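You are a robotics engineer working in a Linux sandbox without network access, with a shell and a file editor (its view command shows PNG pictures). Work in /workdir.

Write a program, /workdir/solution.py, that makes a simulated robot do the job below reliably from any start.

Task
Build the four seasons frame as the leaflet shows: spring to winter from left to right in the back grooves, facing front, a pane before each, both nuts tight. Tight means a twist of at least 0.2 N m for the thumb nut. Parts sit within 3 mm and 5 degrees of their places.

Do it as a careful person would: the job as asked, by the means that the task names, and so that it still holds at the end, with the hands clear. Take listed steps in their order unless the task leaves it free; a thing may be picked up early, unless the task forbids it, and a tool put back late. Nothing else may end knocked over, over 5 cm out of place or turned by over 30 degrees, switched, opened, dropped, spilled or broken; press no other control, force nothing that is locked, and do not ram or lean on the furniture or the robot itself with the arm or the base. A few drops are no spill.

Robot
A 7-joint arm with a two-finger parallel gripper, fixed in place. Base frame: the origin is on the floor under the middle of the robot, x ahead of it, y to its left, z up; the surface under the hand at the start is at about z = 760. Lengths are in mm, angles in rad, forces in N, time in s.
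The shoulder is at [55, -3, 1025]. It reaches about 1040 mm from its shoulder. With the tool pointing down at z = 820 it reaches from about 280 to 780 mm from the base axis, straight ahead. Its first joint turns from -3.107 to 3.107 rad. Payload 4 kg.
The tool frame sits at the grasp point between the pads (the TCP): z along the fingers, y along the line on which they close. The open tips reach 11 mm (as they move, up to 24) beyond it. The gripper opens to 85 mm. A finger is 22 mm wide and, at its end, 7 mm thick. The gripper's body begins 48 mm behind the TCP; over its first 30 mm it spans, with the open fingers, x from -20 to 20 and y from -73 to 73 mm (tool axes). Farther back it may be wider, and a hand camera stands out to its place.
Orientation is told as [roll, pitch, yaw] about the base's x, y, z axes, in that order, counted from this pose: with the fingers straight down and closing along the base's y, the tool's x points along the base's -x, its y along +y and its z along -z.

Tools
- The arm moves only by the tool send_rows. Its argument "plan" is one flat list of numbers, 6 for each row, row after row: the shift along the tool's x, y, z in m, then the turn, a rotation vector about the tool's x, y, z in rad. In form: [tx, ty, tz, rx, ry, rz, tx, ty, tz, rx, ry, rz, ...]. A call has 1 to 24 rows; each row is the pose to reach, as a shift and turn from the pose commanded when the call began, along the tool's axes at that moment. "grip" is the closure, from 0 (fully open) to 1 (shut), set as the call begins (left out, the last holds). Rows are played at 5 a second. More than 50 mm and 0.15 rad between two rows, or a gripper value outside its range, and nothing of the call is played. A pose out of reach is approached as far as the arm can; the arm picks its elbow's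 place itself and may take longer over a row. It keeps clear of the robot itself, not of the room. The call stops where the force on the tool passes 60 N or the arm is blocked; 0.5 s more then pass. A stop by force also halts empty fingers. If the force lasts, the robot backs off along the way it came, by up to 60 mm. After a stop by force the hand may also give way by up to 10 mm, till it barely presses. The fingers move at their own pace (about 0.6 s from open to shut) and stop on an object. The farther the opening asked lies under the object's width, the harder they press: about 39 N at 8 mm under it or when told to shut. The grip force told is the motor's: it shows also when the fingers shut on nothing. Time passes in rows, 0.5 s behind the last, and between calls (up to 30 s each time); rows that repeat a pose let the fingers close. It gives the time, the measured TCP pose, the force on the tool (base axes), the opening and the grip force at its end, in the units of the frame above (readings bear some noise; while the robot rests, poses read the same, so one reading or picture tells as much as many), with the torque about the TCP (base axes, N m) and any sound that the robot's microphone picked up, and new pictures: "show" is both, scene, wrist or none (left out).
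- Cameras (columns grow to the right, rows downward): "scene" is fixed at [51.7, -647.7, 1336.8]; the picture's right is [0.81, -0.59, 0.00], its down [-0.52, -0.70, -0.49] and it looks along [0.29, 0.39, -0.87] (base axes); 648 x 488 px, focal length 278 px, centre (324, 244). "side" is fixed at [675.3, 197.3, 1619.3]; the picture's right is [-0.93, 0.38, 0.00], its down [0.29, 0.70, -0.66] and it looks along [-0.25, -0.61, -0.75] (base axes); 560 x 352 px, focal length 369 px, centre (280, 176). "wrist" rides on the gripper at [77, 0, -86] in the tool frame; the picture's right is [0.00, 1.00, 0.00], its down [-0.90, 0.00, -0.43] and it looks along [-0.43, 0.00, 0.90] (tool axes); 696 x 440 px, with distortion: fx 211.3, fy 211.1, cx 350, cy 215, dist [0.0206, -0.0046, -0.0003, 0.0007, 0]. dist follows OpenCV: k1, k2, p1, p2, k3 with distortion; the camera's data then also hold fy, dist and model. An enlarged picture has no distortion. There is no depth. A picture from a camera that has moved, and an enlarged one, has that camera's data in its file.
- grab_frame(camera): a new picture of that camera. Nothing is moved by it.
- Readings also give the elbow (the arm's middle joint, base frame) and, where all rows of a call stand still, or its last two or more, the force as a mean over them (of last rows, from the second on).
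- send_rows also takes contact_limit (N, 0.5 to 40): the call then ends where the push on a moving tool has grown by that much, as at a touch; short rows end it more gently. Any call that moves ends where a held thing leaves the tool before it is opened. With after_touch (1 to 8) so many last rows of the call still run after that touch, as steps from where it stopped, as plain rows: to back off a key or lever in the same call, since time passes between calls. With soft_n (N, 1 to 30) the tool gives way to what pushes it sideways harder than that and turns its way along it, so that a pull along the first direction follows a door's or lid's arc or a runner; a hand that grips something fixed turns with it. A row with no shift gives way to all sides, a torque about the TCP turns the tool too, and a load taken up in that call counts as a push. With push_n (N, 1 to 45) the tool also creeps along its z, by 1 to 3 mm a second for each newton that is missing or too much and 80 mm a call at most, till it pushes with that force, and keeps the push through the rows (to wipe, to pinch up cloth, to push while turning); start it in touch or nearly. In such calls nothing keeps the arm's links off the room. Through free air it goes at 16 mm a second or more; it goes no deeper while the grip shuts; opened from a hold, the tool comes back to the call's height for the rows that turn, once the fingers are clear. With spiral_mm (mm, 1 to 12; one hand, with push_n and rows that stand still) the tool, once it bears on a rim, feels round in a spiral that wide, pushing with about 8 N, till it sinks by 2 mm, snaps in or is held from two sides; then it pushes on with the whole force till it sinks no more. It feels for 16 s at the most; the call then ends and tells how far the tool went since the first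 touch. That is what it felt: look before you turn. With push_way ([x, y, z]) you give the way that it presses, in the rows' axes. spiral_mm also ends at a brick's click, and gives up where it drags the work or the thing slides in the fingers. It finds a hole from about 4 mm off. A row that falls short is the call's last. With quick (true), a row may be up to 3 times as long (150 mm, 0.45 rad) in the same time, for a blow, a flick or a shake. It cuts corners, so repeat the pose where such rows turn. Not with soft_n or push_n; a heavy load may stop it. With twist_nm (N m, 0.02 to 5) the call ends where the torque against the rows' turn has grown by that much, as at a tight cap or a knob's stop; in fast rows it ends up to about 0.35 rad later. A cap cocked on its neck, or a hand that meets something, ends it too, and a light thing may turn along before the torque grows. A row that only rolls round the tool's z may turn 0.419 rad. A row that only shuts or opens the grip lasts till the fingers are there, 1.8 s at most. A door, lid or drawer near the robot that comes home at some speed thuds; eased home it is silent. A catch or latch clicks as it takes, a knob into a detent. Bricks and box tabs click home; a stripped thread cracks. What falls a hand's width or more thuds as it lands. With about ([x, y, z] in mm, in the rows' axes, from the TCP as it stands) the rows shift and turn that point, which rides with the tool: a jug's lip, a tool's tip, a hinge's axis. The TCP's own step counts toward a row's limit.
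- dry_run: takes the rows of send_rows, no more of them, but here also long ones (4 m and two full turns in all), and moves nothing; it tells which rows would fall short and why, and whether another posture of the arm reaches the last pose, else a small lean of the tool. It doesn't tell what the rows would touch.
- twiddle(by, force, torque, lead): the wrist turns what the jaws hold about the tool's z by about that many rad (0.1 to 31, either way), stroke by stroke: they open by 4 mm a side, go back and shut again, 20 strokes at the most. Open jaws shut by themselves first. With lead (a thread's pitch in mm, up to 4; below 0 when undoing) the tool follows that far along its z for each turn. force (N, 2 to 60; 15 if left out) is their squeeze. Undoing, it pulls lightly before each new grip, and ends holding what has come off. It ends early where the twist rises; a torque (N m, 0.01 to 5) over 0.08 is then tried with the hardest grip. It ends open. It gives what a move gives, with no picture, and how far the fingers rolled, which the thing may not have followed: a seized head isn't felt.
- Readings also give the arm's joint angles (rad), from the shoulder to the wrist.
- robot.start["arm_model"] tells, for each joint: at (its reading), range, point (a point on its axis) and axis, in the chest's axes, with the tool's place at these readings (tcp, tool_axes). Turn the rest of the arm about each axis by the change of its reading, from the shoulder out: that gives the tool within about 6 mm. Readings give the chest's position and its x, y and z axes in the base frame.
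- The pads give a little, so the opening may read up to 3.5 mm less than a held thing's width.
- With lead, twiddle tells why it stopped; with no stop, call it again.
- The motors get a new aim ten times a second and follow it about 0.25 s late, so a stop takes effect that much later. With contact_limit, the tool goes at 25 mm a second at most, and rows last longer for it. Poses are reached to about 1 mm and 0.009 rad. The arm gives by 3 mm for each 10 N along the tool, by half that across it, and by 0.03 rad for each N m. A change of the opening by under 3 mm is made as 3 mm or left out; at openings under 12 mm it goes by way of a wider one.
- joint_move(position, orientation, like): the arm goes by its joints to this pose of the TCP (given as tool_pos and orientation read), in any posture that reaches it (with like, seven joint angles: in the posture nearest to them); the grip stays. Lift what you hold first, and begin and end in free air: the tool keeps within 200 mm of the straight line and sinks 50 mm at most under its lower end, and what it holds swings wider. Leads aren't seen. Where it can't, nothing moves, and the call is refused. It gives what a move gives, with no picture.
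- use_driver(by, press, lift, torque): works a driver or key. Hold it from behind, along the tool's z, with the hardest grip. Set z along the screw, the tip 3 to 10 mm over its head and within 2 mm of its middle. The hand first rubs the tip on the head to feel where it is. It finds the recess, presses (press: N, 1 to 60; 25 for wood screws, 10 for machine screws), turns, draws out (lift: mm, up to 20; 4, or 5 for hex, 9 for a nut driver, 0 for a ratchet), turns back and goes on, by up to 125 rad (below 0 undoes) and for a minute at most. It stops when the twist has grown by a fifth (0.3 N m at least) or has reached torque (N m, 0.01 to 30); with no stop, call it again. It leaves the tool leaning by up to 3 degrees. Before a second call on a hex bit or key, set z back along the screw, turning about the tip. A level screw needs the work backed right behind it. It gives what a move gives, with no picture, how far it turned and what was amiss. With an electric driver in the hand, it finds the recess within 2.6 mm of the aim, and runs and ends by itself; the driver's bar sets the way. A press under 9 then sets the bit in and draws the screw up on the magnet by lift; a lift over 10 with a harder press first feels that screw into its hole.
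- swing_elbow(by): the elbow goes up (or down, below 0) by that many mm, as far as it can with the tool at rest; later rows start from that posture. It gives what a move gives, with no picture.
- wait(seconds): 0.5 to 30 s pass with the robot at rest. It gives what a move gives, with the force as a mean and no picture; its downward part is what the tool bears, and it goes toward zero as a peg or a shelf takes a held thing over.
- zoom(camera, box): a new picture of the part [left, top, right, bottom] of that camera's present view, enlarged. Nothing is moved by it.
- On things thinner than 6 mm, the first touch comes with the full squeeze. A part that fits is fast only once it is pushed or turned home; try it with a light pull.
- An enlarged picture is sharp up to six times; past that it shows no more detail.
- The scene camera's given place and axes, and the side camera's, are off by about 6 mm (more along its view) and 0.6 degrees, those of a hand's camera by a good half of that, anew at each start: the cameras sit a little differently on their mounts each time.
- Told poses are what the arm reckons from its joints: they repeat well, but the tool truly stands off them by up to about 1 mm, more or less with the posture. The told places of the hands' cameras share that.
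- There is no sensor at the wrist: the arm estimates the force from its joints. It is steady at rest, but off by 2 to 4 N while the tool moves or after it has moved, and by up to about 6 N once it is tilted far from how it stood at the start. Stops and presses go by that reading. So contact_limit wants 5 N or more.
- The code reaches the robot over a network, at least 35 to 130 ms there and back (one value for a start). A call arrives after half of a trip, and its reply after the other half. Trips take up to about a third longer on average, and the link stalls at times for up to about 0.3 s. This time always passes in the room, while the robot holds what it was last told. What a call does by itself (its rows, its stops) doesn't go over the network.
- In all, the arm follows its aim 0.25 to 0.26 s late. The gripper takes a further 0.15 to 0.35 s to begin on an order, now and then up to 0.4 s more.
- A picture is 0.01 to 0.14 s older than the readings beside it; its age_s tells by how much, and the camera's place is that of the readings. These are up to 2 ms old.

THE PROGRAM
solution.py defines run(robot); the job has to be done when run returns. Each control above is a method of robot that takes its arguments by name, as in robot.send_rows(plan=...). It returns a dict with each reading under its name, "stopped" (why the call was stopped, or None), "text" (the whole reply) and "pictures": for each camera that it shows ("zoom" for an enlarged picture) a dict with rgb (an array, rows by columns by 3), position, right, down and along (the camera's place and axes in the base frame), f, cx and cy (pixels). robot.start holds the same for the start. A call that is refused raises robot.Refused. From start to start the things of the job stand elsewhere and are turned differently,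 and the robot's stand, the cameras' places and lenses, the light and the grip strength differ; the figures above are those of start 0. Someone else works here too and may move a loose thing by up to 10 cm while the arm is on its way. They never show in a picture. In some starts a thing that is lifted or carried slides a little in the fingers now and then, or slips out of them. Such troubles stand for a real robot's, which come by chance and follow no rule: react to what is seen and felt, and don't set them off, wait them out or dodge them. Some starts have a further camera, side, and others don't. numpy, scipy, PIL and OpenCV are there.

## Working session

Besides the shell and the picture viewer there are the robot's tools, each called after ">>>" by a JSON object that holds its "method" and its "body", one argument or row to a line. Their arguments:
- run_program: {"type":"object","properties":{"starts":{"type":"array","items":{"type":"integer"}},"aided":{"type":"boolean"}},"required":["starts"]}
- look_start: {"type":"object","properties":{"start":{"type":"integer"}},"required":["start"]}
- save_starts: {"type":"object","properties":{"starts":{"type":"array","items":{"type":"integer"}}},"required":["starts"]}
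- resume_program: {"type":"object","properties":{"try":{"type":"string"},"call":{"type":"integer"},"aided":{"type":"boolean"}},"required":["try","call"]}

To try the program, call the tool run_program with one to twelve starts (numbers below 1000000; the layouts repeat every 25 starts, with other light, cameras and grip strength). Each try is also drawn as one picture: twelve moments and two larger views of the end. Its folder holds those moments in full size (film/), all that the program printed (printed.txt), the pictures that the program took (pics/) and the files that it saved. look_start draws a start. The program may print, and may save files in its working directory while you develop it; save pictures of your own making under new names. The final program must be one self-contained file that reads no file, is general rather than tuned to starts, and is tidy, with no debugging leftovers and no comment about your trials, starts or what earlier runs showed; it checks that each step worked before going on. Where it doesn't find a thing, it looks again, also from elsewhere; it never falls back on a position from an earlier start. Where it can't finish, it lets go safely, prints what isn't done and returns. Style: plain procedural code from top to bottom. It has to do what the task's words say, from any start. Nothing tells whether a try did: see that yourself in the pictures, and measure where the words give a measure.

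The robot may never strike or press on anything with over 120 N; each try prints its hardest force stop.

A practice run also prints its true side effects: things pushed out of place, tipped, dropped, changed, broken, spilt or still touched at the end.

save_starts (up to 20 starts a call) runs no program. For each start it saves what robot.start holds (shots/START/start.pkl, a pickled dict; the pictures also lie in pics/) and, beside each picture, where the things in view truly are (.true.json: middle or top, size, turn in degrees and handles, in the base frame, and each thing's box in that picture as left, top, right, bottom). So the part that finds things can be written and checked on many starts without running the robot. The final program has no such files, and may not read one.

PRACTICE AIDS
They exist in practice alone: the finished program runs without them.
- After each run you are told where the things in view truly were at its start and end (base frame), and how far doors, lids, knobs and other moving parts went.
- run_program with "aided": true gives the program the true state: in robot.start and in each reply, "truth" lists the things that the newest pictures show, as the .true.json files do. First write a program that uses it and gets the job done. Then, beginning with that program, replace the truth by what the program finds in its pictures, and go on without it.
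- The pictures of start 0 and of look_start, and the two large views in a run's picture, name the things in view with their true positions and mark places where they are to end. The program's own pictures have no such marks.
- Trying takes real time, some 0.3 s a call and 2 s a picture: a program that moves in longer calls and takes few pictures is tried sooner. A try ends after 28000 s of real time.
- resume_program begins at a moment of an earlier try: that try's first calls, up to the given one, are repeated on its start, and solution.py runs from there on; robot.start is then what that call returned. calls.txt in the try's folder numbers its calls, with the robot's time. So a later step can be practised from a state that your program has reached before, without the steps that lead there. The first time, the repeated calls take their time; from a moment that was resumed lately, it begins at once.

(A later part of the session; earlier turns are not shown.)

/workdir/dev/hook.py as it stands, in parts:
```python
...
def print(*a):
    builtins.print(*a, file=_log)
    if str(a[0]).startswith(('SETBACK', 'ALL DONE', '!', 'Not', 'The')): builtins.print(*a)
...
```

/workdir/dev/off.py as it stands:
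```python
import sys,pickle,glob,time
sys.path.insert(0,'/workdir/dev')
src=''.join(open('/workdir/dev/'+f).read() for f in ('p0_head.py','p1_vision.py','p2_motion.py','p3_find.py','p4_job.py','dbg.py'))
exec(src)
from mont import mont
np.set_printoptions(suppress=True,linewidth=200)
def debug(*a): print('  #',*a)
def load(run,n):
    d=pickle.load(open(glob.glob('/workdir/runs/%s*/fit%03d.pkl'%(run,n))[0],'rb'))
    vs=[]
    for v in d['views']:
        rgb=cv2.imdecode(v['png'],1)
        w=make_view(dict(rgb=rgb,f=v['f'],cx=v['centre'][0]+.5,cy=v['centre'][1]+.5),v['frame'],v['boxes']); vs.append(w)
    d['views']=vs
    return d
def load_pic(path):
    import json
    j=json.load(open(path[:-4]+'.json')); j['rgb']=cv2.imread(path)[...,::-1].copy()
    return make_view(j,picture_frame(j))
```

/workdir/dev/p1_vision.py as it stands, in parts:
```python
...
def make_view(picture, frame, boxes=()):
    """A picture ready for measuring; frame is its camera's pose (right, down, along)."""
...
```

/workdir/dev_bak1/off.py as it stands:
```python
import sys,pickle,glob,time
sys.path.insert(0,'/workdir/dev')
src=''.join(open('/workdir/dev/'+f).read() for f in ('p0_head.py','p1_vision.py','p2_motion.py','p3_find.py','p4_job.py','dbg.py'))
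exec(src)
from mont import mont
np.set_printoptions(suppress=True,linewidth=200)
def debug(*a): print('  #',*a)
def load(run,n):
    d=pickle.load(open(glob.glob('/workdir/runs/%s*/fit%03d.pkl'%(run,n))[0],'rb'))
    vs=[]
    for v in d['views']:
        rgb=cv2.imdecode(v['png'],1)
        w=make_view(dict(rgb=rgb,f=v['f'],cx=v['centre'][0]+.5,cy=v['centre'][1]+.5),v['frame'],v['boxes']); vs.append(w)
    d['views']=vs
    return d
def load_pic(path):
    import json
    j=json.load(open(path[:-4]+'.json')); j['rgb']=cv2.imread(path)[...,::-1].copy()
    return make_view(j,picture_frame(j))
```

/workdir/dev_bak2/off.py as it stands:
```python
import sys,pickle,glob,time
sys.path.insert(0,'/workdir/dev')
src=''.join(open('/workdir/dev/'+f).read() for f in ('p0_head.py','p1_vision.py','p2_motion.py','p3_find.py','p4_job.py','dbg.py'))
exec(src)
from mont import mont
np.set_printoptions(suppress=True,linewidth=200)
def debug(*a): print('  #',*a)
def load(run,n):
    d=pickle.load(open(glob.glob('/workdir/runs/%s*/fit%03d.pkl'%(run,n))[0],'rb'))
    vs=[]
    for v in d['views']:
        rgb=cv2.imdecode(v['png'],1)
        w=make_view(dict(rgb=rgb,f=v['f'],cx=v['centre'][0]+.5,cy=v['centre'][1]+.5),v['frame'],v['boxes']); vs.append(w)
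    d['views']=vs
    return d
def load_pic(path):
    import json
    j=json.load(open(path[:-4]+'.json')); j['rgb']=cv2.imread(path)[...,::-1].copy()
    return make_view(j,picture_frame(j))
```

>>> {"method": "run_program", "body": {
  "starts": [105,109,110,114,202,203,207,215,216,220,222,224],
  "aided": true
}}

```text
start 105: the program ran to its end; ended at 391 s after 266 calls; force stops 0; side effects: none; picture: runs/018_start105/film.png
truly, at the start (base frame, mm): frame post middle [219.0, -564.0, 821.0], turned -135.0 degrees; frame post middle [267.0, -612.0, 821.0], turned -135.0 degrees; frame post middle [315.0, -659.0, 821.0], turned -135.0 degrees; spring picture middle [580.0, -276.0, 811.0], turned -130.0 degrees; clear pane middle [540.0, -118.0, 811.0], turned -130.0 degrees; summer picture middle [479.0, -192.0, 811.0], turned -130.0 degrees; clear pane middle [591.0, -160.0, 811.0], turned -130.0 degrees; autumn picture middle [631.0, -318.0, 811.0], turned -130.0 degrees; clear pane middle [642.0, -202.0, 811.0], turned -130.0 degrees; winter picture middle [530.0, -234.0, 811.0], turned -130.0 degrees; clear pane middle [692.0, -245.0, 811.0], turned -130.0 degrees; top rail middle [163.0, -663.0, 781.0], turned -45.0 degrees; thumb nut middle [182.0, -505.0, 774.0], turned -71.0 degrees; thumb nut middle [152.0, -540.0, 774.0], turned -144.0 degrees; frame base middle [399.0, -435.0, 824.0], turned -135.0 degrees; picture board middle [586.0, -219.0, 772.0], turned -130.0 degrees
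truly, at the end (base frame, mm): frame post middle [445.0, -390.0, 817.0], turned -136.0 degrees; frame post middle [399.0, -435.0, 817.0], turned -135.0 degrees; frame post middle [355.0, -480.0, 817.0], turned -134.0 degrees; spring picture middle [471.0, -371.0, 823.0], turned -135.0 degrees; clear pane middle [341.0, -386.0, 761.0], turned -53.0 degrees; summer picture middle [425.0, -415.0, 823.0], turned -135.0 degrees; clear pane middle [591.0, -160.0, 811.0], turned -130.0 degrees; autumn picture middle [381.0, -461.0, 823.0], turned -135.0 degrees; clear pane middle [641.0, -202.0, 811.0], turned -130.0 degrees; winter picture middle [336.0, -506.0, 823.0], turned -135.0 degrees; clear pane middle [692.0, -244.0, 811.0], turned -130.0 degrees; top rail middle [183.0, -632.0, 778.0], turned -29.0 degrees; thumb nut middle [182.0, -506.0, 774.0], turned -71.0 degrees; thumb nut middle [308.0, -526.0, 890.0], turned 146.0 degrees; frame post board middle [201.0, -624.0, 772.0], turned -135.0 degrees; frame base middle [399.0, -435.0, 824.0], turned -135.0 degrees
! drop 0.6 pane at [-154.  -53.] -> [  7. -76. -18.] 90
! drop 1.0 nut at [128.   0.] -> [129.   0. 111.] 0
! drop 0.0 rail at [318. -20.] -> [293. -13.  -1.] 178
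ALL DONE

start 109: the program ran to its end; ended at 280 s after 190 calls; force stops 0; side effects: none; picture: runs/018_start109/film.png
truly, at the start (base frame, mm): frame post middle [176.0, -522.0, 821.0], turned -125.0 degrees; frame post middle [232.0, -561.0, 821.0], turned -125.0 degrees; frame post middle [287.0, -601.0, 821.0], turned -125.0 degrees; spring picture middle [584.0, -220.0, 811.0], turned -129.0 degrees; clear pane middle [541.0, -63.0, 811.0], turned -129.0 degrees; summer picture middle [481.0, -138.0, 811.0], turned -129.0 degrees; clear pane middle [592.0, -104.0, 811.0], turned -129.0 degrees; autumn picture middle [636.0, -261.0, 811.0], turned -129.0 degrees; clear pane middle [644.0, -145.0, 811.0], turned -129.0 degrees; winter picture middle [532.0, -179.0, 811.0], turned -129.0 degrees; clear pane middle [696.0, -186.0, 811.0], turned -129.0 degrees; top rail middle [137.0, -630.0, 781.0], turned -35.0 degrees; thumb nut middle [121.0, -465.0, 774.0], turned -125.0 degrees; thumb nut middle [85.0, -516.0, 774.0], turned -125.0 degrees; picture board middle [589.0, -163.0, 772.0], turned -129.0 degrees; frame base middle [399.0, -364.0, 824.0], turned -135.0 degrees
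truly, at the end (base frame, mm): frame post middle [444.0, -319.0, 817.0], turned -135.0 degrees; frame post middle [399.0, -364.0, 817.0], turned -135.0 degrees; frame post middle [354.0, -409.0, 817.0], turned -135.0 degrees; spring picture middle [584.0, -220.0, 811.0], turned -129.0 degrees; clear pane middle [509.0, -168.0, 804.0], turned -129.0 degrees; summer picture middle [387.0, -353.0, 808.0], turned -38.0 degrees; clear pane middle [592.0, -104.0, 811.0], turned -129.0 degrees; autumn picture middle [636.0, -261.0, 811.0], turned -129.0 degrees; clear pane middle [644.0, -145.0, 811.0], turned -129.0 degrees; winter picture middle [534.0, -180.0, 811.0], turned -129.0 degrees; clear pane middle [695.0, -186.0, 811.0], turned -129.0 degrees; top rail middle [397.0, -366.0, 893.0], turned -135.0 degrees; thumb nut middle [121.0, -465.0, 774.0], turned -125.0 degrees; thumb nut middle [114.0, -508.0, 774.0], turned -108.0 degrees; frame base middle [399.0, -364.0, 824.0], turned -135.0 degrees; picture board middle [589.0, -162.0, 772.0], turned -129.0 degrees
! drop 0.9 picture at [ 58. -11.] -> [  1. -17.  29.] 90
! drop 0.2 pane at [-214.  -86.] -> [-216.  -61.   25.] 36
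! drop 0.1 nut at [ 303. -101.] -> [ 303. -100.   -5.] 0
! drop 1.0 rail at [ 0. -0.] -> [  3.  -0. 114.] 0
ALL DONE

start 110: the program ran to its end; ended at 220 s after 146 calls; force stops 0; side effects: none; picture: runs/018_start110/film.png
truly, at the start (base frame, mm): frame post middle [248.0, -561.0, 821.0], turned -126.0 degrees; frame post middle [303.0, -600.0, 821.0], turned -126.0 degrees; frame post middle [358.0, -640.0, 821.0], turned -126.0 degrees; spring picture middle [622.0, -242.0, 811.0], turned -137.0 degrees; clear pane middle [601.0, -80.0, 811.0], turned -137.0 degrees; summer picture middle [532.0, -146.0, 811.0], turned -137.0 degrees; clear pane middle [647.0, -128.0, 811.0], turned -137.0 degrees; autumn picture middle [668.0, -290.0, 811.0], turned -137.0 degrees; clear pane middle [692.0, -176.0, 811.0], turned -137.0 degrees; winter picture middle [577.0, -194.0, 811.0], turned -137.0 degrees; clear pane middle [737.0, -224.0, 811.0], turned -137.0 degrees; top rail middle [208.0, -668.0, 781.0], turned -36.0 degrees; thumb nut middle [176.0, -496.0, 774.0], turned -54.0 degrees; thumb nut middle [130.0, -529.0, 774.0], turned 129.0 degrees; frame base middle [435.0, -400.0, 824.0], turned -135.0 degrees; picture board middle [635.0, -186.0, 772.0], turned -137.0 degrees
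truly, at the end (base frame, mm): frame post middle [480.0, -354.0, 817.0], turned -135.0 degrees; frame post middle [275.0, -640.0, 790.0], turned -126.0 degrees; frame post middle [358.0, -640.0, 821.0], turned -126.0 degrees; spring picture middle [622.0, -242.0, 811.0], turned -137.0 degrees; clear pane middle [584.0, -155.0, 804.0], turned -137.0 degrees; summer picture middle [493.0, -111.0, 767.0], turned -138.0 degrees; clear pane middle [647.0, -128.0, 811.0], turned -137.0 degrees; autumn picture middle [668.0, -290.0, 811.0], turned -137.0 degrees; clear pane middle [692.0, -176.0, 811.0], turned -137.0 degrees; winter picture middle [578.0, -195.0, 811.0], turned -137.0 degrees; clear pane middle [737.0, -224.0, 811.0], turned -137.0 degrees; top rail middle [208.0, -668.0, 781.0], turned -36.0 degrees; thumb nut middle [344.0, -491.0, 890.0], turned -119.0 degrees; thumb nut middle [130.0, -528.0, 774.0], turned 129.0 degrees; frame post board middle [240.0, -623.0, 772.0], turned -126.0 degrees; poetry book middle [169.0, -962.0, 793.0], turned 40.0 degrees
! drop 0.0 post at [233.  48.] -> [284.  56.  11.] 86
! drop 0.0 picture at [-244. -108.] -> [-243. -108.   48.] 1
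! drop 0.1 pane at [-280.  -92.] -> [-278.  -67.   25.] 34
! drop 1.0 nut at [129.  -0.] -> [130.  -0. 111.] 0
! setback rail the fingers did not get round the rail stopped in row 3: the force on the tool changed by as much as was asked; the commanded pose now lies on the row's line, as far along as the tool got
ALL DONE

start 114: the program ran to its end; ended at 367 s after 254 calls; force stops 0; side effects: none; picture: runs/018_start114/film.png
truly, at the start (base frame, mm): frame post middle [144.0, -636.0, 821.0], turned -121.0 degrees; frame post middle [202.0, -671.0, 821.0], turned -121.0 degrees; frame post middle [261.0, -706.0, 821.0], turned -121.0 degrees; spring picture middle [524.0, -322.0, 811.0], turned -137.0 degrees; clear pane middle [504.0, -160.0, 811.0], turned -137.0 degrees; summer picture middle [434.0, -225.0, 811.0], turned -137.0 degrees; clear pane middle [549.0, -208.0, 811.0], turned -137.0 degrees; autumn picture middle [569.0, -370.0, 811.0], turned -137.0 degrees; clear pane middle [594.0, -256.0, 811.0], turned -137.0 degrees; winter picture middle [479.0, -273.0, 811.0], turned -137.0 degrees; clear pane middle [639.0, -304.0, 811.0], turned -137.0 degrees; top rail middle [113.0, -746.0, 781.0], turned -31.0 degrees; thumb nut middle [85.0, -583.0, 774.0], turned -121.0 degrees; thumb nut middle [53.0, -636.0, 774.0], turned -121.0 degrees; picture board middle [537.0, -265.0, 772.0], turned -137.0 degrees; water jug middle [856.0, -191.0, 865.0], turned 65.0 degrees
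truly, at the end (base frame, mm): frame post middle [409.0, -425.0, 817.0], turned -135.0 degrees; frame post middle [364.0, -470.0, 817.0], turned -135.0 degrees; frame post middle [319.0, -515.0, 817.0], turned -136.0 degrees; spring picture middle [524.0, -322.0, 811.0], turned -137.0 degrees; clear pane middle [315.0, -394.0, 761.0], turned -136.0 degrees; summer picture middle [390.0, -451.0, 823.0], turned -134.0 degrees; clear pane middle [549.0, -208.0, 811.0], turned -137.0 degrees; autumn picture middle [569.0, -370.0, 811.0], turned -137.0 degrees; clear pane middle [594.0, -256.0, 811.0], turned -137.0 degrees; winter picture middle [300.0, -541.0, 823.0], turned -134.0 degrees; clear pane middle [639.0, -304.0, 811.0], turned -137.0 degrees; top rail middle [328.0, -474.0, 785.0], turned -61.0 degrees; thumb nut middle [85.0, -583.0, 774.0], turned -121.0 degrees; thumb nut middle [228.0, -524.0, 766.0], turned -143.0 degrees; frame base middle [364.0, -470.0, 824.0], turned -135.0 degrees; frame post board middle [141.0, -698.0, 772.0], turned -121.0 degrees
! drop 0.0 picture at [-218.    7.] -> [-219.    7.   32.] 0
! drop 0.7 pane at [-21. -34.] -> [-19. -89. -18.] 90
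! drop 0.4 nut at [135. -58.] -> [134. -58. -13.] 0
! drop 0.8 rail at [53. -4.] -> [ 28. -23.   6.] 0
ALL DONE

start 202: the program ran to its end; ended at 246 s after 162 calls; force stops 0; side effects: none; picture: runs/018_start202/film.png
truly, at the start (base frame, mm): frame post middle [286.0, -458.0, 821.0], turned -139.0 degrees; frame post middle [330.0, -509.0, 821.0], turned -139.0 degrees; frame post middle [374.0, -561.0, 821.0], turned -139.0 degrees; spring picture middle [653.0, -133.0, 811.0], turned -132.0 degrees; clear pane middle [620.0, 26.0, 811.0], turned -132.0 degrees; summer picture middle [555.0, -45.0, 811.0], turned -132.0 degrees; clear pane middle [669.0, -18.0, 811.0], turned -132.0 degrees; autumn picture middle [702.0, -178.0, 811.0], turned -132.0 degrees; clear pane middle [718.0, -62.0, 811.0], turned -132.0 degrees; winter picture middle [604.0, -89.0, 811.0], turned -132.0 degrees; clear pane middle [766.0, -107.0, 811.0], turned -132.0 degrees; top rail middle [221.0, -552.0, 781.0], turned -49.0 degrees; thumb nut middle [235.0, -406.0, 774.0], turned -17.0 degrees; thumb nut middle [199.0, -429.0, 774.0], turned -139.0 degrees; frame base middle [470.0, -294.0, 824.0], turned -135.0 degrees; picture board middle [662.0, -76.0, 772.0], turned -132.0 degrees
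truly, at the end (base frame, mm): frame post middle [515.0, -248.0, 817.0], turned -135.0 degrees; frame post middle [467.0, -432.0, 767.0], turned 31.0 degrees; frame post middle [374.0, -561.0, 821.0], turned -139.0 degrees; spring picture middle [653.0, -133.0, 811.0], turned -132.0 degrees; clear pane middle [591.0, -13.0, 811.0], turned -133.0 degrees; summer picture middle [560.0, -37.0, 817.0], turned -133.0 degrees; clear pane middle [669.0, -18.0, 811.0], turned -132.0 degrees; autumn picture middle [702.0, -178.0, 811.0], turned -132.0 degrees; clear pane middle [717.0, -62.0, 811.0], turned -132.0 degrees; winter picture middle [604.0, -89.0, 811.0], turned -132.0 degrees; clear pane middle [766.0, -107.0, 811.0], turned -132.0 degrees; top rail middle [413.0, -394.0, 794.0], turned -63.0 degrees; thumb nut middle [235.0, -406.0, 774.0], turned -17.0 degrees; thumb nut middle [199.0, -429.0, 774.0], turned -152.0 degrees; frame post board middle [263.0, -516.0, 772.0], turned -139.0 degrees; frame base middle [470.0, -294.0, 824.0], turned -135.0 degrees
! drop 0.6 post at [91. 32.] -> [100.  97. -13.] 90
! drop 0.0 picture at [-235. -116.] -> [-245. -115.   37.] 17
! drop 0.1 pane at [-283. -107.] -> [-284. -112.   31.] 7
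! drop 0.0 nut at [286. -96.] -> [287. -95.  -6.] 0
! setback rail the arm did not reach its pose None
SETBACK at call 160 the arm did not reach its pose ['guarded', 'run', 'build', 'photograph', 'travel', 'glide']

start 203: the program ran to its end; ended at 415 s after 288 calls; force stops 0; side effects: frame nut1 on the floor; picture: runs/018_start203/film.png
truly, at the start (base frame, mm): frame post middle [306.0, -555.0, 821.0], turned -123.0 degrees; frame post middle [363.0, -592.0, 821.0], turned -123.0 degrees; frame post middle [420.0, -629.0, 821.0], turned -123.0 degrees; spring picture middle [671.0, -255.0, 811.0], turned -136.0 degrees; clear pane middle [647.0, -94.0, 811.0], turned -136.0 degrees; summer picture middle [578.0, -161.0, 811.0], turned -136.0 degrees; clear pane middle [693.0, -141.0, 811.0], turned -136.0 degrees; autumn picture middle [717.0, -302.0, 811.0], turned -136.0 degrees; clear pane middle [739.0, -188.0, 811.0], turned -136.0 degrees; winter picture middle [624.0, -208.0, 811.0], turned -136.0 degrees; clear pane middle [785.0, -235.0, 811.0], turned -136.0 degrees; top rail middle [272.0, -664.0, 781.0], turned -33.0 degrees; thumb nut middle [248.0, -501.0, 774.0], turned -123.0 degrees; thumb nut middle [215.0, -553.0, 774.0], turned -123.0 degrees; frame post board middle [302.0, -618.0, 772.0], turned -123.0 degrees
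truly, at the end (base frame, mm): frame post middle [550.0, -355.0, 817.0], turned -135.0 degrees; frame post middle [506.0, -400.0, 817.0], turned -136.0 degrees; frame post middle [461.0, -444.0, 817.0], turned -136.0 degrees; spring picture middle [576.0, -336.0, 823.0], turned -134.0 degrees; clear pane middle [435.0, -463.0, 823.0], turned -135.0 degrees; summer picture middle [531.0, -381.0, 823.0], turned -135.0 degrees; clear pane middle [547.0, -232.0, 766.0], turned -140.0 degrees; autumn picture middle [487.0, -426.0, 823.0], turned -135.0 degrees; clear pane middle [739.0, -188.0, 811.0], turned -136.0 degrees; winter picture middle [441.0, -471.0, 823.0], turned -135.0 degrees; clear pane middle [785.0, -235.0, 811.0], turned -136.0 degrees; top rail middle [265.0, -647.0, 781.0], turned -33.0 degrees; thumb nut middle [248.0, -501.0, 774.0], turned -123.0 degrees; thumb nut middle [288.0, -771.0, 6.0], turned 141.0 degrees; frame post board middle [301.0, -618.0, 772.0], turned -123.0 degrees; poetry book middle [240.0, -962.0, 793.0], turned 40.0 degrees
! drop 0.4 pane at [-177.  -31.] -> [-148.  -89.  -13.] 89
! drop 0.7 nut at [184. -29.] -> [ 254. -110.   -5.] 0
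! drop 0.0 rail at [344.   3.] -> [345.   5.   2.] 0
ALL DONE

start 207: the program ran to its end; ended at 381 s after 265 calls; force stops 0; side effects: none; picture: runs/018_start207/film.png
truly, at the start (base frame, mm): frame post middle [264.0, -482.0, 821.0], turned -141.0 degrees; frame post middle [307.0, -535.0, 821.0], turned -141.0 degrees; frame post middle [349.0, -587.0, 821.0], turned -141.0 degrees; spring picture middle [618.0, -180.0, 811.0], turned -142.0 degrees; clear pane middle [611.0, -16.0, 811.0], turned -142.0 degrees; summer picture middle [535.0, -76.0, 811.0], turned -142.0 degrees; clear pane middle [652.0, -68.0, 811.0], turned -142.0 degrees; autumn picture middle [659.0, -231.0, 811.0], turned -142.0 degrees; clear pane middle [693.0, -120.0, 811.0], turned -142.0 degrees; winter picture middle [576.0, -128.0, 811.0], turned -142.0 degrees; clear pane middle [734.0, -171.0, 811.0], turned -142.0 degrees; top rail middle [197.0, -575.0, 781.0], turned -51.0 degrees; thumb nut middle [247.0, -396.0, 774.0], turned 62.0 degrees; thumb nut middle [178.0, -451.0, 774.0], turned -141.0 degrees; frame base middle [435.0, -329.0, 824.0], turned -135.0 degrees; picture board middle [635.0, -125.0, 772.0], turned -142.0 degrees
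truly, at the end (base frame, mm): frame post middle [480.0, -284.0, 817.0], turned -135.0 degrees; frame post middle [435.0, -329.0, 817.0], turned -135.0 degrees; frame post middle [390.0, -374.0, 817.0], turned -135.0 degrees; spring picture middle [505.0, -265.0, 823.0], turned -135.0 degrees; clear pane middle [468.0, -463.0, 761.0], turned 90.0 degrees; summer picture middle [460.0, -310.0, 823.0], turned -135.0 degrees; clear pane middle [652.0, -68.0, 811.0], turned -141.0 degrees; autumn picture middle [415.0, -355.0, 823.0], turned -135.0 degrees; clear pane middle [693.0, -120.0, 811.0], turned -141.0 degrees; winter picture middle [372.0, -400.0, 823.0], turned -135.0 degrees; clear pane middle [734.0, -171.0, 811.0], turned -141.0 degrees; top rail middle [201.0, -577.0, 781.0], turned -51.0 degrees; thumb nut middle [247.0, -396.0, 774.0], turned 62.0 degrees; thumb nut middle [441.0, -290.0, 786.0], turned 171.0 degrees; frame post board middle [240.0, -540.0, 772.0], turned -141.0 degrees; poetry book middle [170.0, -891.0, 793.0], turned 40.0 degrees
! drop 1.0 pane at [-31.   0.] -> [ 72. 118. -19.] 90
! drop 0.8 nut at [-32. -23.] -> [-32. -23.   6.] 0
! drop 0.0 rail at [341.   6.] -> [341.   9.   1.] 0
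ALL DONE

start 215: the program ran to its end; ended at 239 s after 162 calls; force stops 0; side effects: none; picture: runs/018_start215/film.png
truly, at the start (base frame, mm): frame post middle [247.0, -553.0, 821.0], turned -140.0 degrees; frame post middle [291.0, -605.0, 821.0], turned -140.0 degrees; frame post middle [334.0, -658.0, 821.0], turned -140.0 degrees; spring picture middle [617.0, -264.0, 811.0], turned -137.0 degrees; clear pane middle [599.0, -102.0, 811.0], turned -137.0 degrees; summer picture middle [528.0, -166.0, 811.0], turned -137.0 degrees; clear pane middle [643.0, -150.0, 811.0], turned -137.0 degrees; autumn picture middle [662.0, -312.0, 811.0], turned -137.0 degrees; clear pane middle [688.0, -199.0, 811.0], turned -137.0 degrees; winter picture middle [573.0, -215.0, 811.0], turned -137.0 degrees; clear pane middle [733.0, -247.0, 811.0], turned -137.0 degrees; top rail middle [182.0, -646.0, 781.0], turned -50.0 degrees; thumb nut middle [219.0, -461.0, 774.0], turned 67.0 degrees; thumb nut middle [161.0, -523.0, 774.0], turned -140.0 degrees; frame base middle [435.0, -400.0, 824.0], turned -135.0 degrees; picture board middle [631.0, -208.0, 772.0], turned -137.0 degrees
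truly, at the end (base frame, mm): frame post middle [480.0, -355.0, 817.0], turned -135.0 degrees; frame post middle [291.0, -605.0, 821.0], turned -140.0 degrees; frame post middle [334.0, -658.0, 821.0], turned -140.0 degrees; spring picture middle [617.0, -264.0, 811.0], turned -137.0 degrees; clear pane middle [608.0, -149.0, 804.0], turned -134.0 degrees; summer picture middle [400.0, -407.0, 823.0], turned -135.0 degrees; clear pane middle [645.0, -152.0, 811.0], turned -137.0 degrees; autumn picture middle [662.0, -312.0, 811.0], turned -137.0 degrees; clear pane middle [688.0, -199.0, 811.0], turned -137.0 degrees; winter picture middle [573.0, -215.0, 811.0], turned -137.0 degrees; clear pane middle [733.0, -248.0, 811.0], turned -137.0 degrees; top rail middle [224.0, -602.0, 778.0], turned -67.0 degrees; thumb nut middle [219.0, -461.0, 774.0], turned 67.0 degrees; thumb nut middle [526.0, -309.0, 890.0], turned 144.0 degrees; frame post board middle [224.0, -611.0, 772.0], turned -140.0 degrees; frame base middle [435.0, -400.0, 824.0], turned -135.0 degrees
! drop 0.0 post at [246.  44.] -> [246.  44.  42.] 0
! drop 0.8 picture at [ 30. -20.] -> [ 29. -21.  44.] 1
! drop 0.1 pane at [-298.  -88.] -> [-300.  -55.   25.] 36
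! drop 1.0 nut at [-129.   -0.] -> [-129.    0.  111.] 0
! drop 0.2 rail at [291. -12.] -> [292.  -6.  -1.] 2
ALL DONE

start 216: the program ran to its end; ended at 276 s after 190 calls; force stops 0; side effects: none; picture: runs/018_start216/film.png
truly, at the start (base frame, mm): frame post middle [259.0, -542.0, 821.0], turned -136.0 degrees; frame post middle [307.0, -591.0, 821.0], turned -136.0 degrees; frame post middle [355.0, -639.0, 821.0], turned -136.0 degrees; spring picture middle [619.0, -253.0, 811.0], turned -134.0 degrees; clear pane middle [591.0, -92.0, 811.0], turned -134.0 degrees; summer picture middle [524.0, -161.0, 811.0], turned -134.0 degrees; clear pane middle [639.0, -138.0, 811.0], turned -134.0 degrees; autumn picture middle [667.0, -299.0, 811.0], turned -134.0 degrees; clear pane middle [686.0, -184.0, 811.0], turned -134.0 degrees; winter picture middle [572.0, -207.0, 811.0], turned -134.0 degrees; clear pane middle [733.0, -230.0, 811.0], turned -134.0 degrees; top rail middle [202.0, -640.0, 781.0], turned -46.0 degrees; thumb nut middle [223.0, -493.0, 774.0], turned -99.0 degrees; thumb nut middle [171.0, -519.0, 774.0], turned -136.0 degrees; frame base middle [435.0, -400.0, 824.0], turned -135.0 degrees; frame post board middle [241.0, -602.0, 772.0], turned -136.0 degrees
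truly, at the end (base frame, mm): frame post middle [479.0, -355.0, 817.0], turned -135.0 degrees; frame post middle [435.0, -400.0, 817.0], turned -135.0 degrees; frame post middle [390.0, -444.0, 817.0], turned -135.0 degrees; spring picture middle [619.0, -253.0, 811.0], turned -134.0 degrees; clear pane middle [591.0, -93.0, 811.0], turned -134.0 degrees; summer picture middle [466.0, -291.0, 803.0], turned -135.0 degrees; clear pane middle [638.0, -138.0, 811.0], turned -134.0 degrees; autumn picture middle [667.0, -299.0, 811.0], turned -134.0 degrees; clear pane middle [686.0, -184.0, 811.0], turned -134.0 degrees; winter picture middle [572.0, -207.0, 811.0], turned -134.0 degrees; clear pane middle [733.0, -230.0, 811.0], turned -134.0 degrees; top rail middle [304.0, -499.0, 770.0], turned -51.0 degrees; thumb nut middle [223.0, -493.0, 774.0], turned -99.0 degrees; thumb nut middle [304.0, -439.0, 766.0], turned 178.0 degrees; frame post board middle [241.0, -602.0, 772.0], turned -136.0 degrees; frame base middle [435.0, -400.0, 824.0], turned -135.0 degrees
! drop 0.5 picture at [-100.  -53.] -> [-99. -55.  24.] 1
! drop 0.0 pane at [-327. -107.] -> [-327. -107.   32.] 1
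! drop 0.4 nut at [121. -64.] -> [121. -65. -13.] 0
! drop 0.6 rail at [123.  -8.] -> [163. -23.  -9.] 10
ALL DONE

start 220: the program ran to its end; ended at 388 s after 263 calls; force stops 0; side effects: none; picture: runs/018_start220/film.png
truly, at the start (base frame, mm): frame post middle [329.0, -461.0, 821.0], turned -131.0 degrees; frame post middle [380.0, -506.0, 821.0], turned -131.0 degrees; frame post middle [431.0, -551.0, 821.0], turned -131.0 degrees; spring picture middle [698.0, -205.0, 811.0], turned -135.0 degrees; clear pane middle [672.0, -44.0, 811.0], turned -135.0 degrees; summer picture middle [605.0, -112.0, 811.0], turned -135.0 degrees; clear pane middle [719.0, -91.0, 811.0], turned -135.0 degrees; autumn picture middle [745.0, -252.0, 811.0], turned -135.0 degrees; clear pane middle [766.0, -137.0, 811.0], turned -135.0 degrees; winter picture middle [651.0, -159.0, 811.0], turned -135.0 degrees; clear pane middle [813.0, -184.0, 811.0], turned -135.0 degrees; top rail middle [279.0, -564.0, 781.0], turned -41.0 degrees; thumb nut middle [268.0, -405.0, 774.0], turned -146.0 degrees; thumb nut middle [240.0, -445.0, 774.0], turned -131.0 degrees; frame base middle [506.0, -329.0, 824.0], turned -135.0 degrees; picture board middle [709.0, -149.0, 772.0], turned -135.0 degrees
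truly, at the end (base frame, mm): frame post middle [551.0, -284.0, 817.0], turned -135.0 degrees; frame post middle [506.0, -329.0, 817.0], turned -135.0 degrees; frame post middle [461.0, -374.0, 817.0], turned -135.0 degrees; spring picture middle [576.0, -266.0, 823.0], turned -135.0 degrees; clear pane middle [596.0, -196.0, 811.0], turned -135.0 degrees; summer picture middle [532.0, -310.0, 823.0], turned -135.0 degrees; clear pane middle [719.0, -91.0, 811.0], turned -135.0 degrees; autumn picture middle [486.0, -355.0, 823.0], turned -135.0 degrees; clear pane middle [766.0, -138.0, 811.0], turned -135.0 degrees; winter picture middle [442.0, -399.0, 823.0], turned -135.0 degrees; clear pane middle [813.0, -184.0, 811.0], turned -135.0 degrees; top rail middle [337.0, -492.0, 787.0], turned -67.0 degrees; thumb nut middle [268.0, -405.0, 774.0], turned -146.0 degrees; thumb nut middle [240.0, -444.0, 774.0], turned -136.0 degrees; frame post board middle [315.0, -522.0, 772.0], turned -131.0 degrees; frame base middle [506.0, -329.0, 824.0], turned -135.0 degrees
! drop 0.6 pane at [-179.  -30.] -> [-158.  -30.   31.] 33
! setback nut the arm was stopped on its way stopped in row 4: the held thing left the tool; the commanded pose is now the measured one
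! slip nut at [ 270. -107.] -> [ 269. -107.   -6.] 0
! drop 0.3 rail at [230.  -3.] -> [235.  -4.   7.] 11
ALL DONE

start 222: the program ran to its end; ended at 354 s after 238 calls; force stops 0; side effects: none; picture: runs/018_start222/film.png
truly, at the start (base frame, mm): frame post middle [332.0, -469.0, 821.0], turned -132.0 degrees; frame post middle [382.0, -515.0, 821.0], turned -132.0 degrees; frame post middle [433.0, -560.0, 821.0], turned -132.0 degrees; spring picture middle [694.0, -209.0, 811.0], turned -137.0 degrees; clear pane middle [675.0, -47.0, 811.0], turned -137.0 degrees; summer picture middle [604.0, -112.0, 811.0], turned -137.0 degrees; clear pane middle [720.0, -95.0, 811.0], turned -137.0 degrees; autumn picture middle [739.0, -257.0, 811.0], turned -137.0 degrees; clear pane middle [764.0, -144.0, 811.0], turned -137.0 degrees; winter picture middle [649.0, -160.0, 811.0], turned -137.0 degrees; clear pane middle [809.0, -192.0, 811.0], turned -137.0 degrees; top rail middle [281.0, -572.0, 781.0], turned -42.0 degrees; thumb nut middle [283.0, -407.0, 774.0], turned -132.0 degrees; thumb nut middle [242.0, -453.0, 774.0], turned -132.0 degrees; frame base middle [506.0, -329.0, 824.0], turned -135.0 degrees
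truly, at the end (base frame, mm): frame post middle [550.0, -284.0, 817.0], turned -135.0 degrees; frame post middle [505.0, -329.0, 817.0], turned -135.0 degrees; frame post middle [461.0, -374.0, 817.0], turned -135.0 degrees; spring picture middle [684.0, -207.0, 811.0], turned -137.0 degrees; clear pane middle [610.0, -309.0, 775.0], turned -98.0 degrees; summer picture middle [531.0, -310.0, 823.0], turned -135.0 degrees; clear pane middle [719.0, -95.0, 811.0], turned -137.0 degrees; autumn picture middle [739.0, -257.0, 811.0], turned -137.0 degrees; clear pane middle [764.0, -144.0, 811.0], turned -137.0 degrees; winter picture middle [443.0, -399.0, 823.0], turned -136.0 degrees; clear pane middle [809.0, -192.0, 811.0], turned -137.0 degrees; top rail middle [341.0, -272.0, 769.0], turned -54.0 degrees; thumb nut middle [283.0, -407.0, 774.0], turned -132.0 degrees; thumb nut middle [478.0, -475.0, 766.0], turned 66.0 degrees; frame base middle [506.0, -329.0, 824.0], turned -135.0 degrees; frame post board middle [318.0, -531.0, 772.0], turned -132.0 degrees
! drop 0.0 picture at [-213.   38.] -> [-213.   39.   32.] 2
! drop 1.0 pane at [-95.   0.] -> [-88.  59.  -4.] 102
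! drop 0.8 nut at [164. -23.] -> [ 213. -102.   -5.] 0
! drop 0.6 rail at [118.  -3.] -> [  76. -157.  -10.] 173
ALL DONE

start 224: the program ran to its end; ended at 204 s after 138 calls; force stops 0; side effects: none; picture: runs/018_start224/film.png
truly, at the start (base frame, mm): frame post middle [334.0, -526.0, 821.0], turned -137.0 degrees; frame post middle [381.0, -575.0, 821.0], turned -137.0 degrees; frame post middle [427.0, -625.0, 821.0], turned -137.0 degrees; spring picture middle [673.0, -255.0, 811.0], turned -139.0 degrees; clear pane middle [659.0, -92.0, 811.0], turned -139.0 degrees; summer picture middle [586.0, -155.0, 811.0], turned -139.0 degrees; clear pane middle [702.0, -142.0, 811.0], turned -139.0 degrees; autumn picture middle [717.0, -304.0, 811.0], turned -139.0 degrees; clear pane middle [746.0, -191.0, 811.0], turned -139.0 degrees; winter picture middle [630.0, -205.0, 811.0], turned -139.0 degrees; clear pane middle [789.0, -241.0, 811.0], turned -139.0 degrees; top rail middle [274.0, -623.0, 781.0], turned -47.0 degrees; thumb nut middle [291.0, -479.0, 774.0], turned 177.0 degrees; thumb nut middle [247.0, -501.0, 774.0], turned -137.0 degrees; picture board middle [688.0, -199.0, 772.0], turned -139.0 degrees
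truly, at the end (base frame, mm): frame post middle [347.0, -571.0, 785.0], turned 98.0 degrees; frame post middle [381.0, -575.0, 821.0], turned -136.0 degrees; frame post middle [427.0, -625.0, 821.0], turned -137.0 degrees; spring picture middle [674.0, -255.0, 811.0], turned -139.0 degrees; clear pane middle [588.0, -291.0, 823.0], turned -136.0 degrees; summer picture middle [552.0, -116.0, 767.0], turned -139.0 degrees; clear pane middle [703.0, -142.0, 811.0], turned -139.0 degrees; autumn picture middle [717.0, -305.0, 811.0], turned -139.0 degrees; clear pane middle [746.0, -192.0, 811.0], turned -139.0 degrees; winter picture middle [630.0, -205.0, 811.0], turned -139.0 degrees; clear pane middle [789.0, -242.0, 811.0], turned -139.0 degrees; top rail middle [485.0, -451.0, 785.0], turned -65.0 degrees; thumb nut middle [291.0, -479.0, 774.0], turned 177.0 degrees; thumb nut middle [414.0, -491.0, 890.0], turned 157.0 degrees; frame base middle [506.0, -400.0, 824.0], turned -135.0 degrees; frame post board middle [314.0, -585.0, 772.0], turned -137.0 degrees
! drop 0.0 post at [203. -31.] -> [233.  10.   5.] 101
! drop 0.0 picture at [-229. -115.] -> [-234. -168.  -13.] 102
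! drop 0.8 pane at [-135.  -19.] -> [-136.  -18.   43.] 0
! drop 1.0 nut at [128.   0.] -> [129.   0. 110.] 0
! drop 0.8 rail at [43. -5.] -> [50. 22.  5.] 180
ALL DONE
```

```bash
cd /workdir; for d in runs/018_*; do echo $d $(grep '# touch' $d/log.txt | awk '{print $3}'); done; grep -h ' home ' runs/018_start{105,203}/log.txt | cut -c1-110; cat > dev/dd.py <<'E'
exec(open('/workdir/dev/off.py').read())
def unpack(v):
    return make_view(dict(rgb=cv2.imdecode(v['png'],1),f=v['f'],cx=v['centre'][0]+.5,cy=v['centre'][1]+.5),v['frame'],v['boxes'])
def load_drop(f):
    d=pickle.load(open(f,'rb')); d['views']=[unpack(v) for v in d['views']]; d['close']=[unpack(v) for v in d['close']]
    d['part']=d['job']['parts'][d['index']]; d['tag']=f.split('start')[1].replace('/drop_',' ')[:-4]
    return d
def sheet(ims,cols,out,scale=1):
    ims=list(ims)+[np.zeros_like(ims[0])]*(-len(ims)%cols)
    im=np.vstack([np.hstack(ims[i:i+cols]) for i in range(0,len(ims),cols)])
    cv2.imwrite(out,cv2.resize(im,None,fx=scale,fy=scale,interpolation=cv2.INTER_AREA)[...,::-1])
def label(im,t):
    im=im.copy(); cv2.putText(im,t,(6,26),0,.9,(255,255,0),2); return im
E
python3 - <<'E'
exec(open('/workdir/dev/dd.py').read())
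ims=[]
for k in ('pane','picture','post'):
  for f in sorted(glob.glob('runs/018*/drop_%s.pkl'%k)):
    d=load_drop(f)
    ims.append(label(d['close'][0]['rgb'][:,100:596],d['tag']))
sheet(ims,6,'pics/m1.png',.62)
E
```

```text
runs/018_start105 -2.79 0.36 0.14 0.59 -5.42 0.53 0.71
runs/018_start109 1.21 0.74 1.08
runs/018_start110 0.41
runs/018_start114 0.95 1.05 -2.76 1.03 -4.64 -0.17
runs/018_start202 -0.97
runs/018_start203 1.24 1.65 1.92 0.72 1.12 0.71 1.31 1.12
runs/018_start207 1.6 1.05 0.92 -0.09 0.14 0.14 0.34
runs/018_start215 1.35
runs/018_start216 1.29 0.98 0.13
runs/018_start220 1.38 1.19 1.51 0.44 0.71 0.27 1.31
runs/018_start222 0.96 0.85 0.37 0.18 0.66
runs/018_start224
  home t=66 [  0.6   0.  -13.8  -0.   -0.2  -0.2] F [-2.9  2.   8.5] w 13.9
  home t=101 [  0.5   0.3 -13.9   0.1  -0.1  -0.2] F [-2.6  1.1  7.1] w 13.9
  home t=137 [  0.2  -0.2 -14.4   0.1  -0.    0.1] F [-0.9  1.6  8.2] w 13.9
  home t=176 [ 0.5  0.2  0.5  0.   0.2 -0.2] F [-1.7  1.1  5.7] w 2.9
  home t=212 [-0.7  0.4  0.3  0.1  0.  -0.2] F [0.1 1.7 5.5] w 2.9
  home t=248 [-0.7  1.1  0.6  0.2  0.2  0.1] F [-1.   1.6  7.6] w 2.9
  home t=284 [-0.3  0.5  0.2 -0.2  0.1 -0.2] F [-1.5  0.8  5.7] w 2.9
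  home t=64 [  0.1   0.  -14.1   0.1  -0.   -0.1] F [-1.9  2.3  8.6] w 14.0
  home t=98 [  0.3   0.1 -13.9  -0.2   0.   -0.1] F [-2.3  0.9  9. ] w 14.0
  home t=131 [  0.1  -0.1 -14.1  -0.1   0.    0.1] F [-1.3  0.8  8.5] w 14.0
  home t=170 [ 0.6  0.9  0.3  0.1 -0.2  0.1] F [-2.1 -0.2  6.4] w 2.9
  home t=205 [ 0.8 -0.   0.6  0.1 -0.2 -0.1] F [-1.3 -0.5  7.5] w 2.9
  home t=242 [0.1 0.3 0.5 0.  0.  0.2] F [-0.3  0.   5.7] w 2.9
  home t=277 [-0.1  1.1  0.3  0.2  0.1  0. ] F [-1.5  2.1  6.7] w 2.9
  home t=312 [-0.  -0.7 26.8 -0.1 -0.1 -0.1] F [ 1.2 -1.1  1.4] w 2.9
```

View /workdir/pics/m1.png

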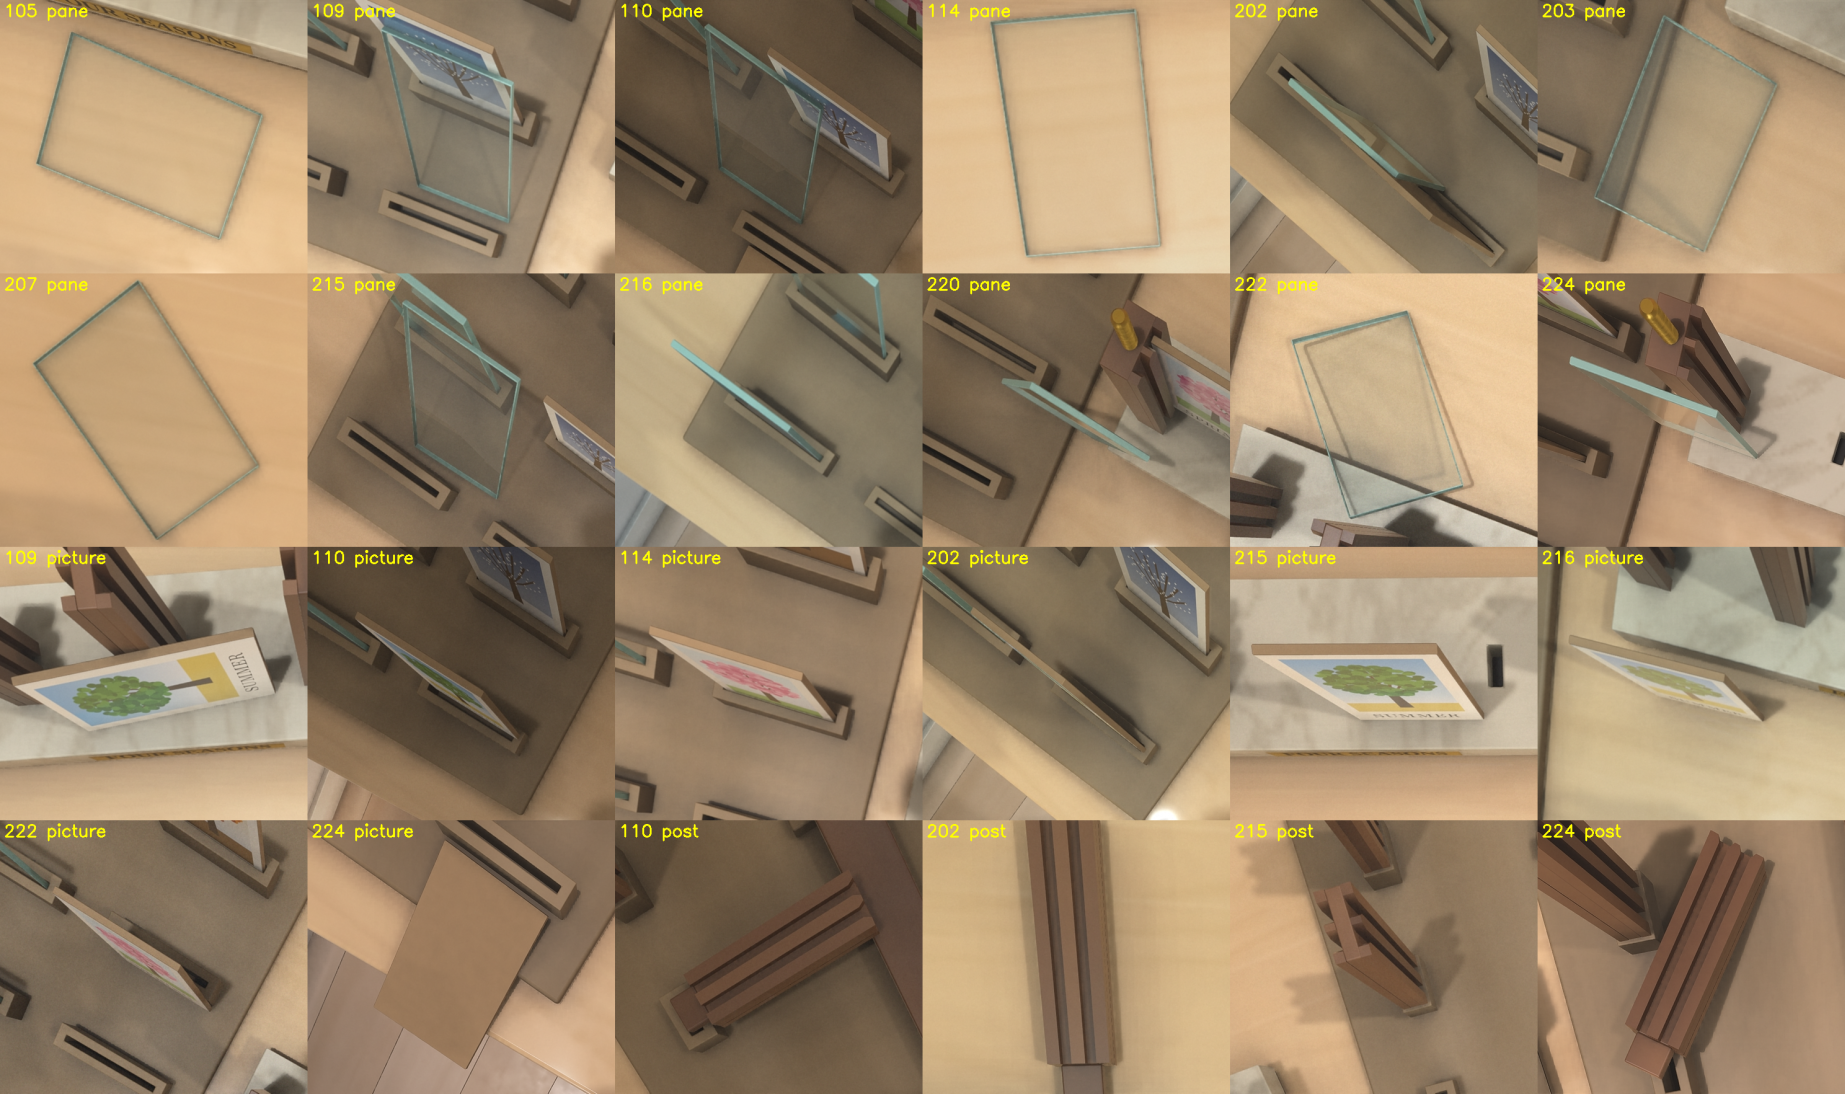

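```bash
cd /workdir
python3 - <<'E'
exec(open('/workdir/dev/dd.py').read())
ims=[]
for f in ('105/drop_pane','215/drop_pane','224/drop_picture','224/drop_post'):
    d=load_drop('runs/018_start%s.pkl'%f)
    for v in d['views']: ims.append(label(v['rgb'],d['tag']+' f=%d'%v['f']))
    print(d['truth'])
sheet(ims,3,'pics/m1.png',.85)
E
```

```text
[{'name': 'clear pane', 'centre': [341.0, -386.0, 761.0], 'size': [56.0, 3.0, 86.0], 'yaw': -53.0, 'tilt': 90, 'foot_top_z': [760.0, 763.0]}]
[{'name': 'clear pane', 'centre': [608.0, -149.0, 804.0], 'size': [56.0, 3.0, 86.0], 'yaw': -134.0, 'tilt': 36, 'foot_top_z': [768.0, 840.0]}]
[{'name': 'summer picture', 'centre': [552.0, -116.0, 767.0], 'size': [56.0, 3.0, 86.0], 'yaw': -139.0, 'tilt': 102, 'foot_top_z': [756.0, 778.0]}]
[{'name': 'frame post', 'centre': [347.0, -571.0, 785.0], 'size': [14.0, 24.0, 102.0], 'yaw': 98.0, 'tilt': 101, 'foot_top_z': [768.0, 801.0]}]
```

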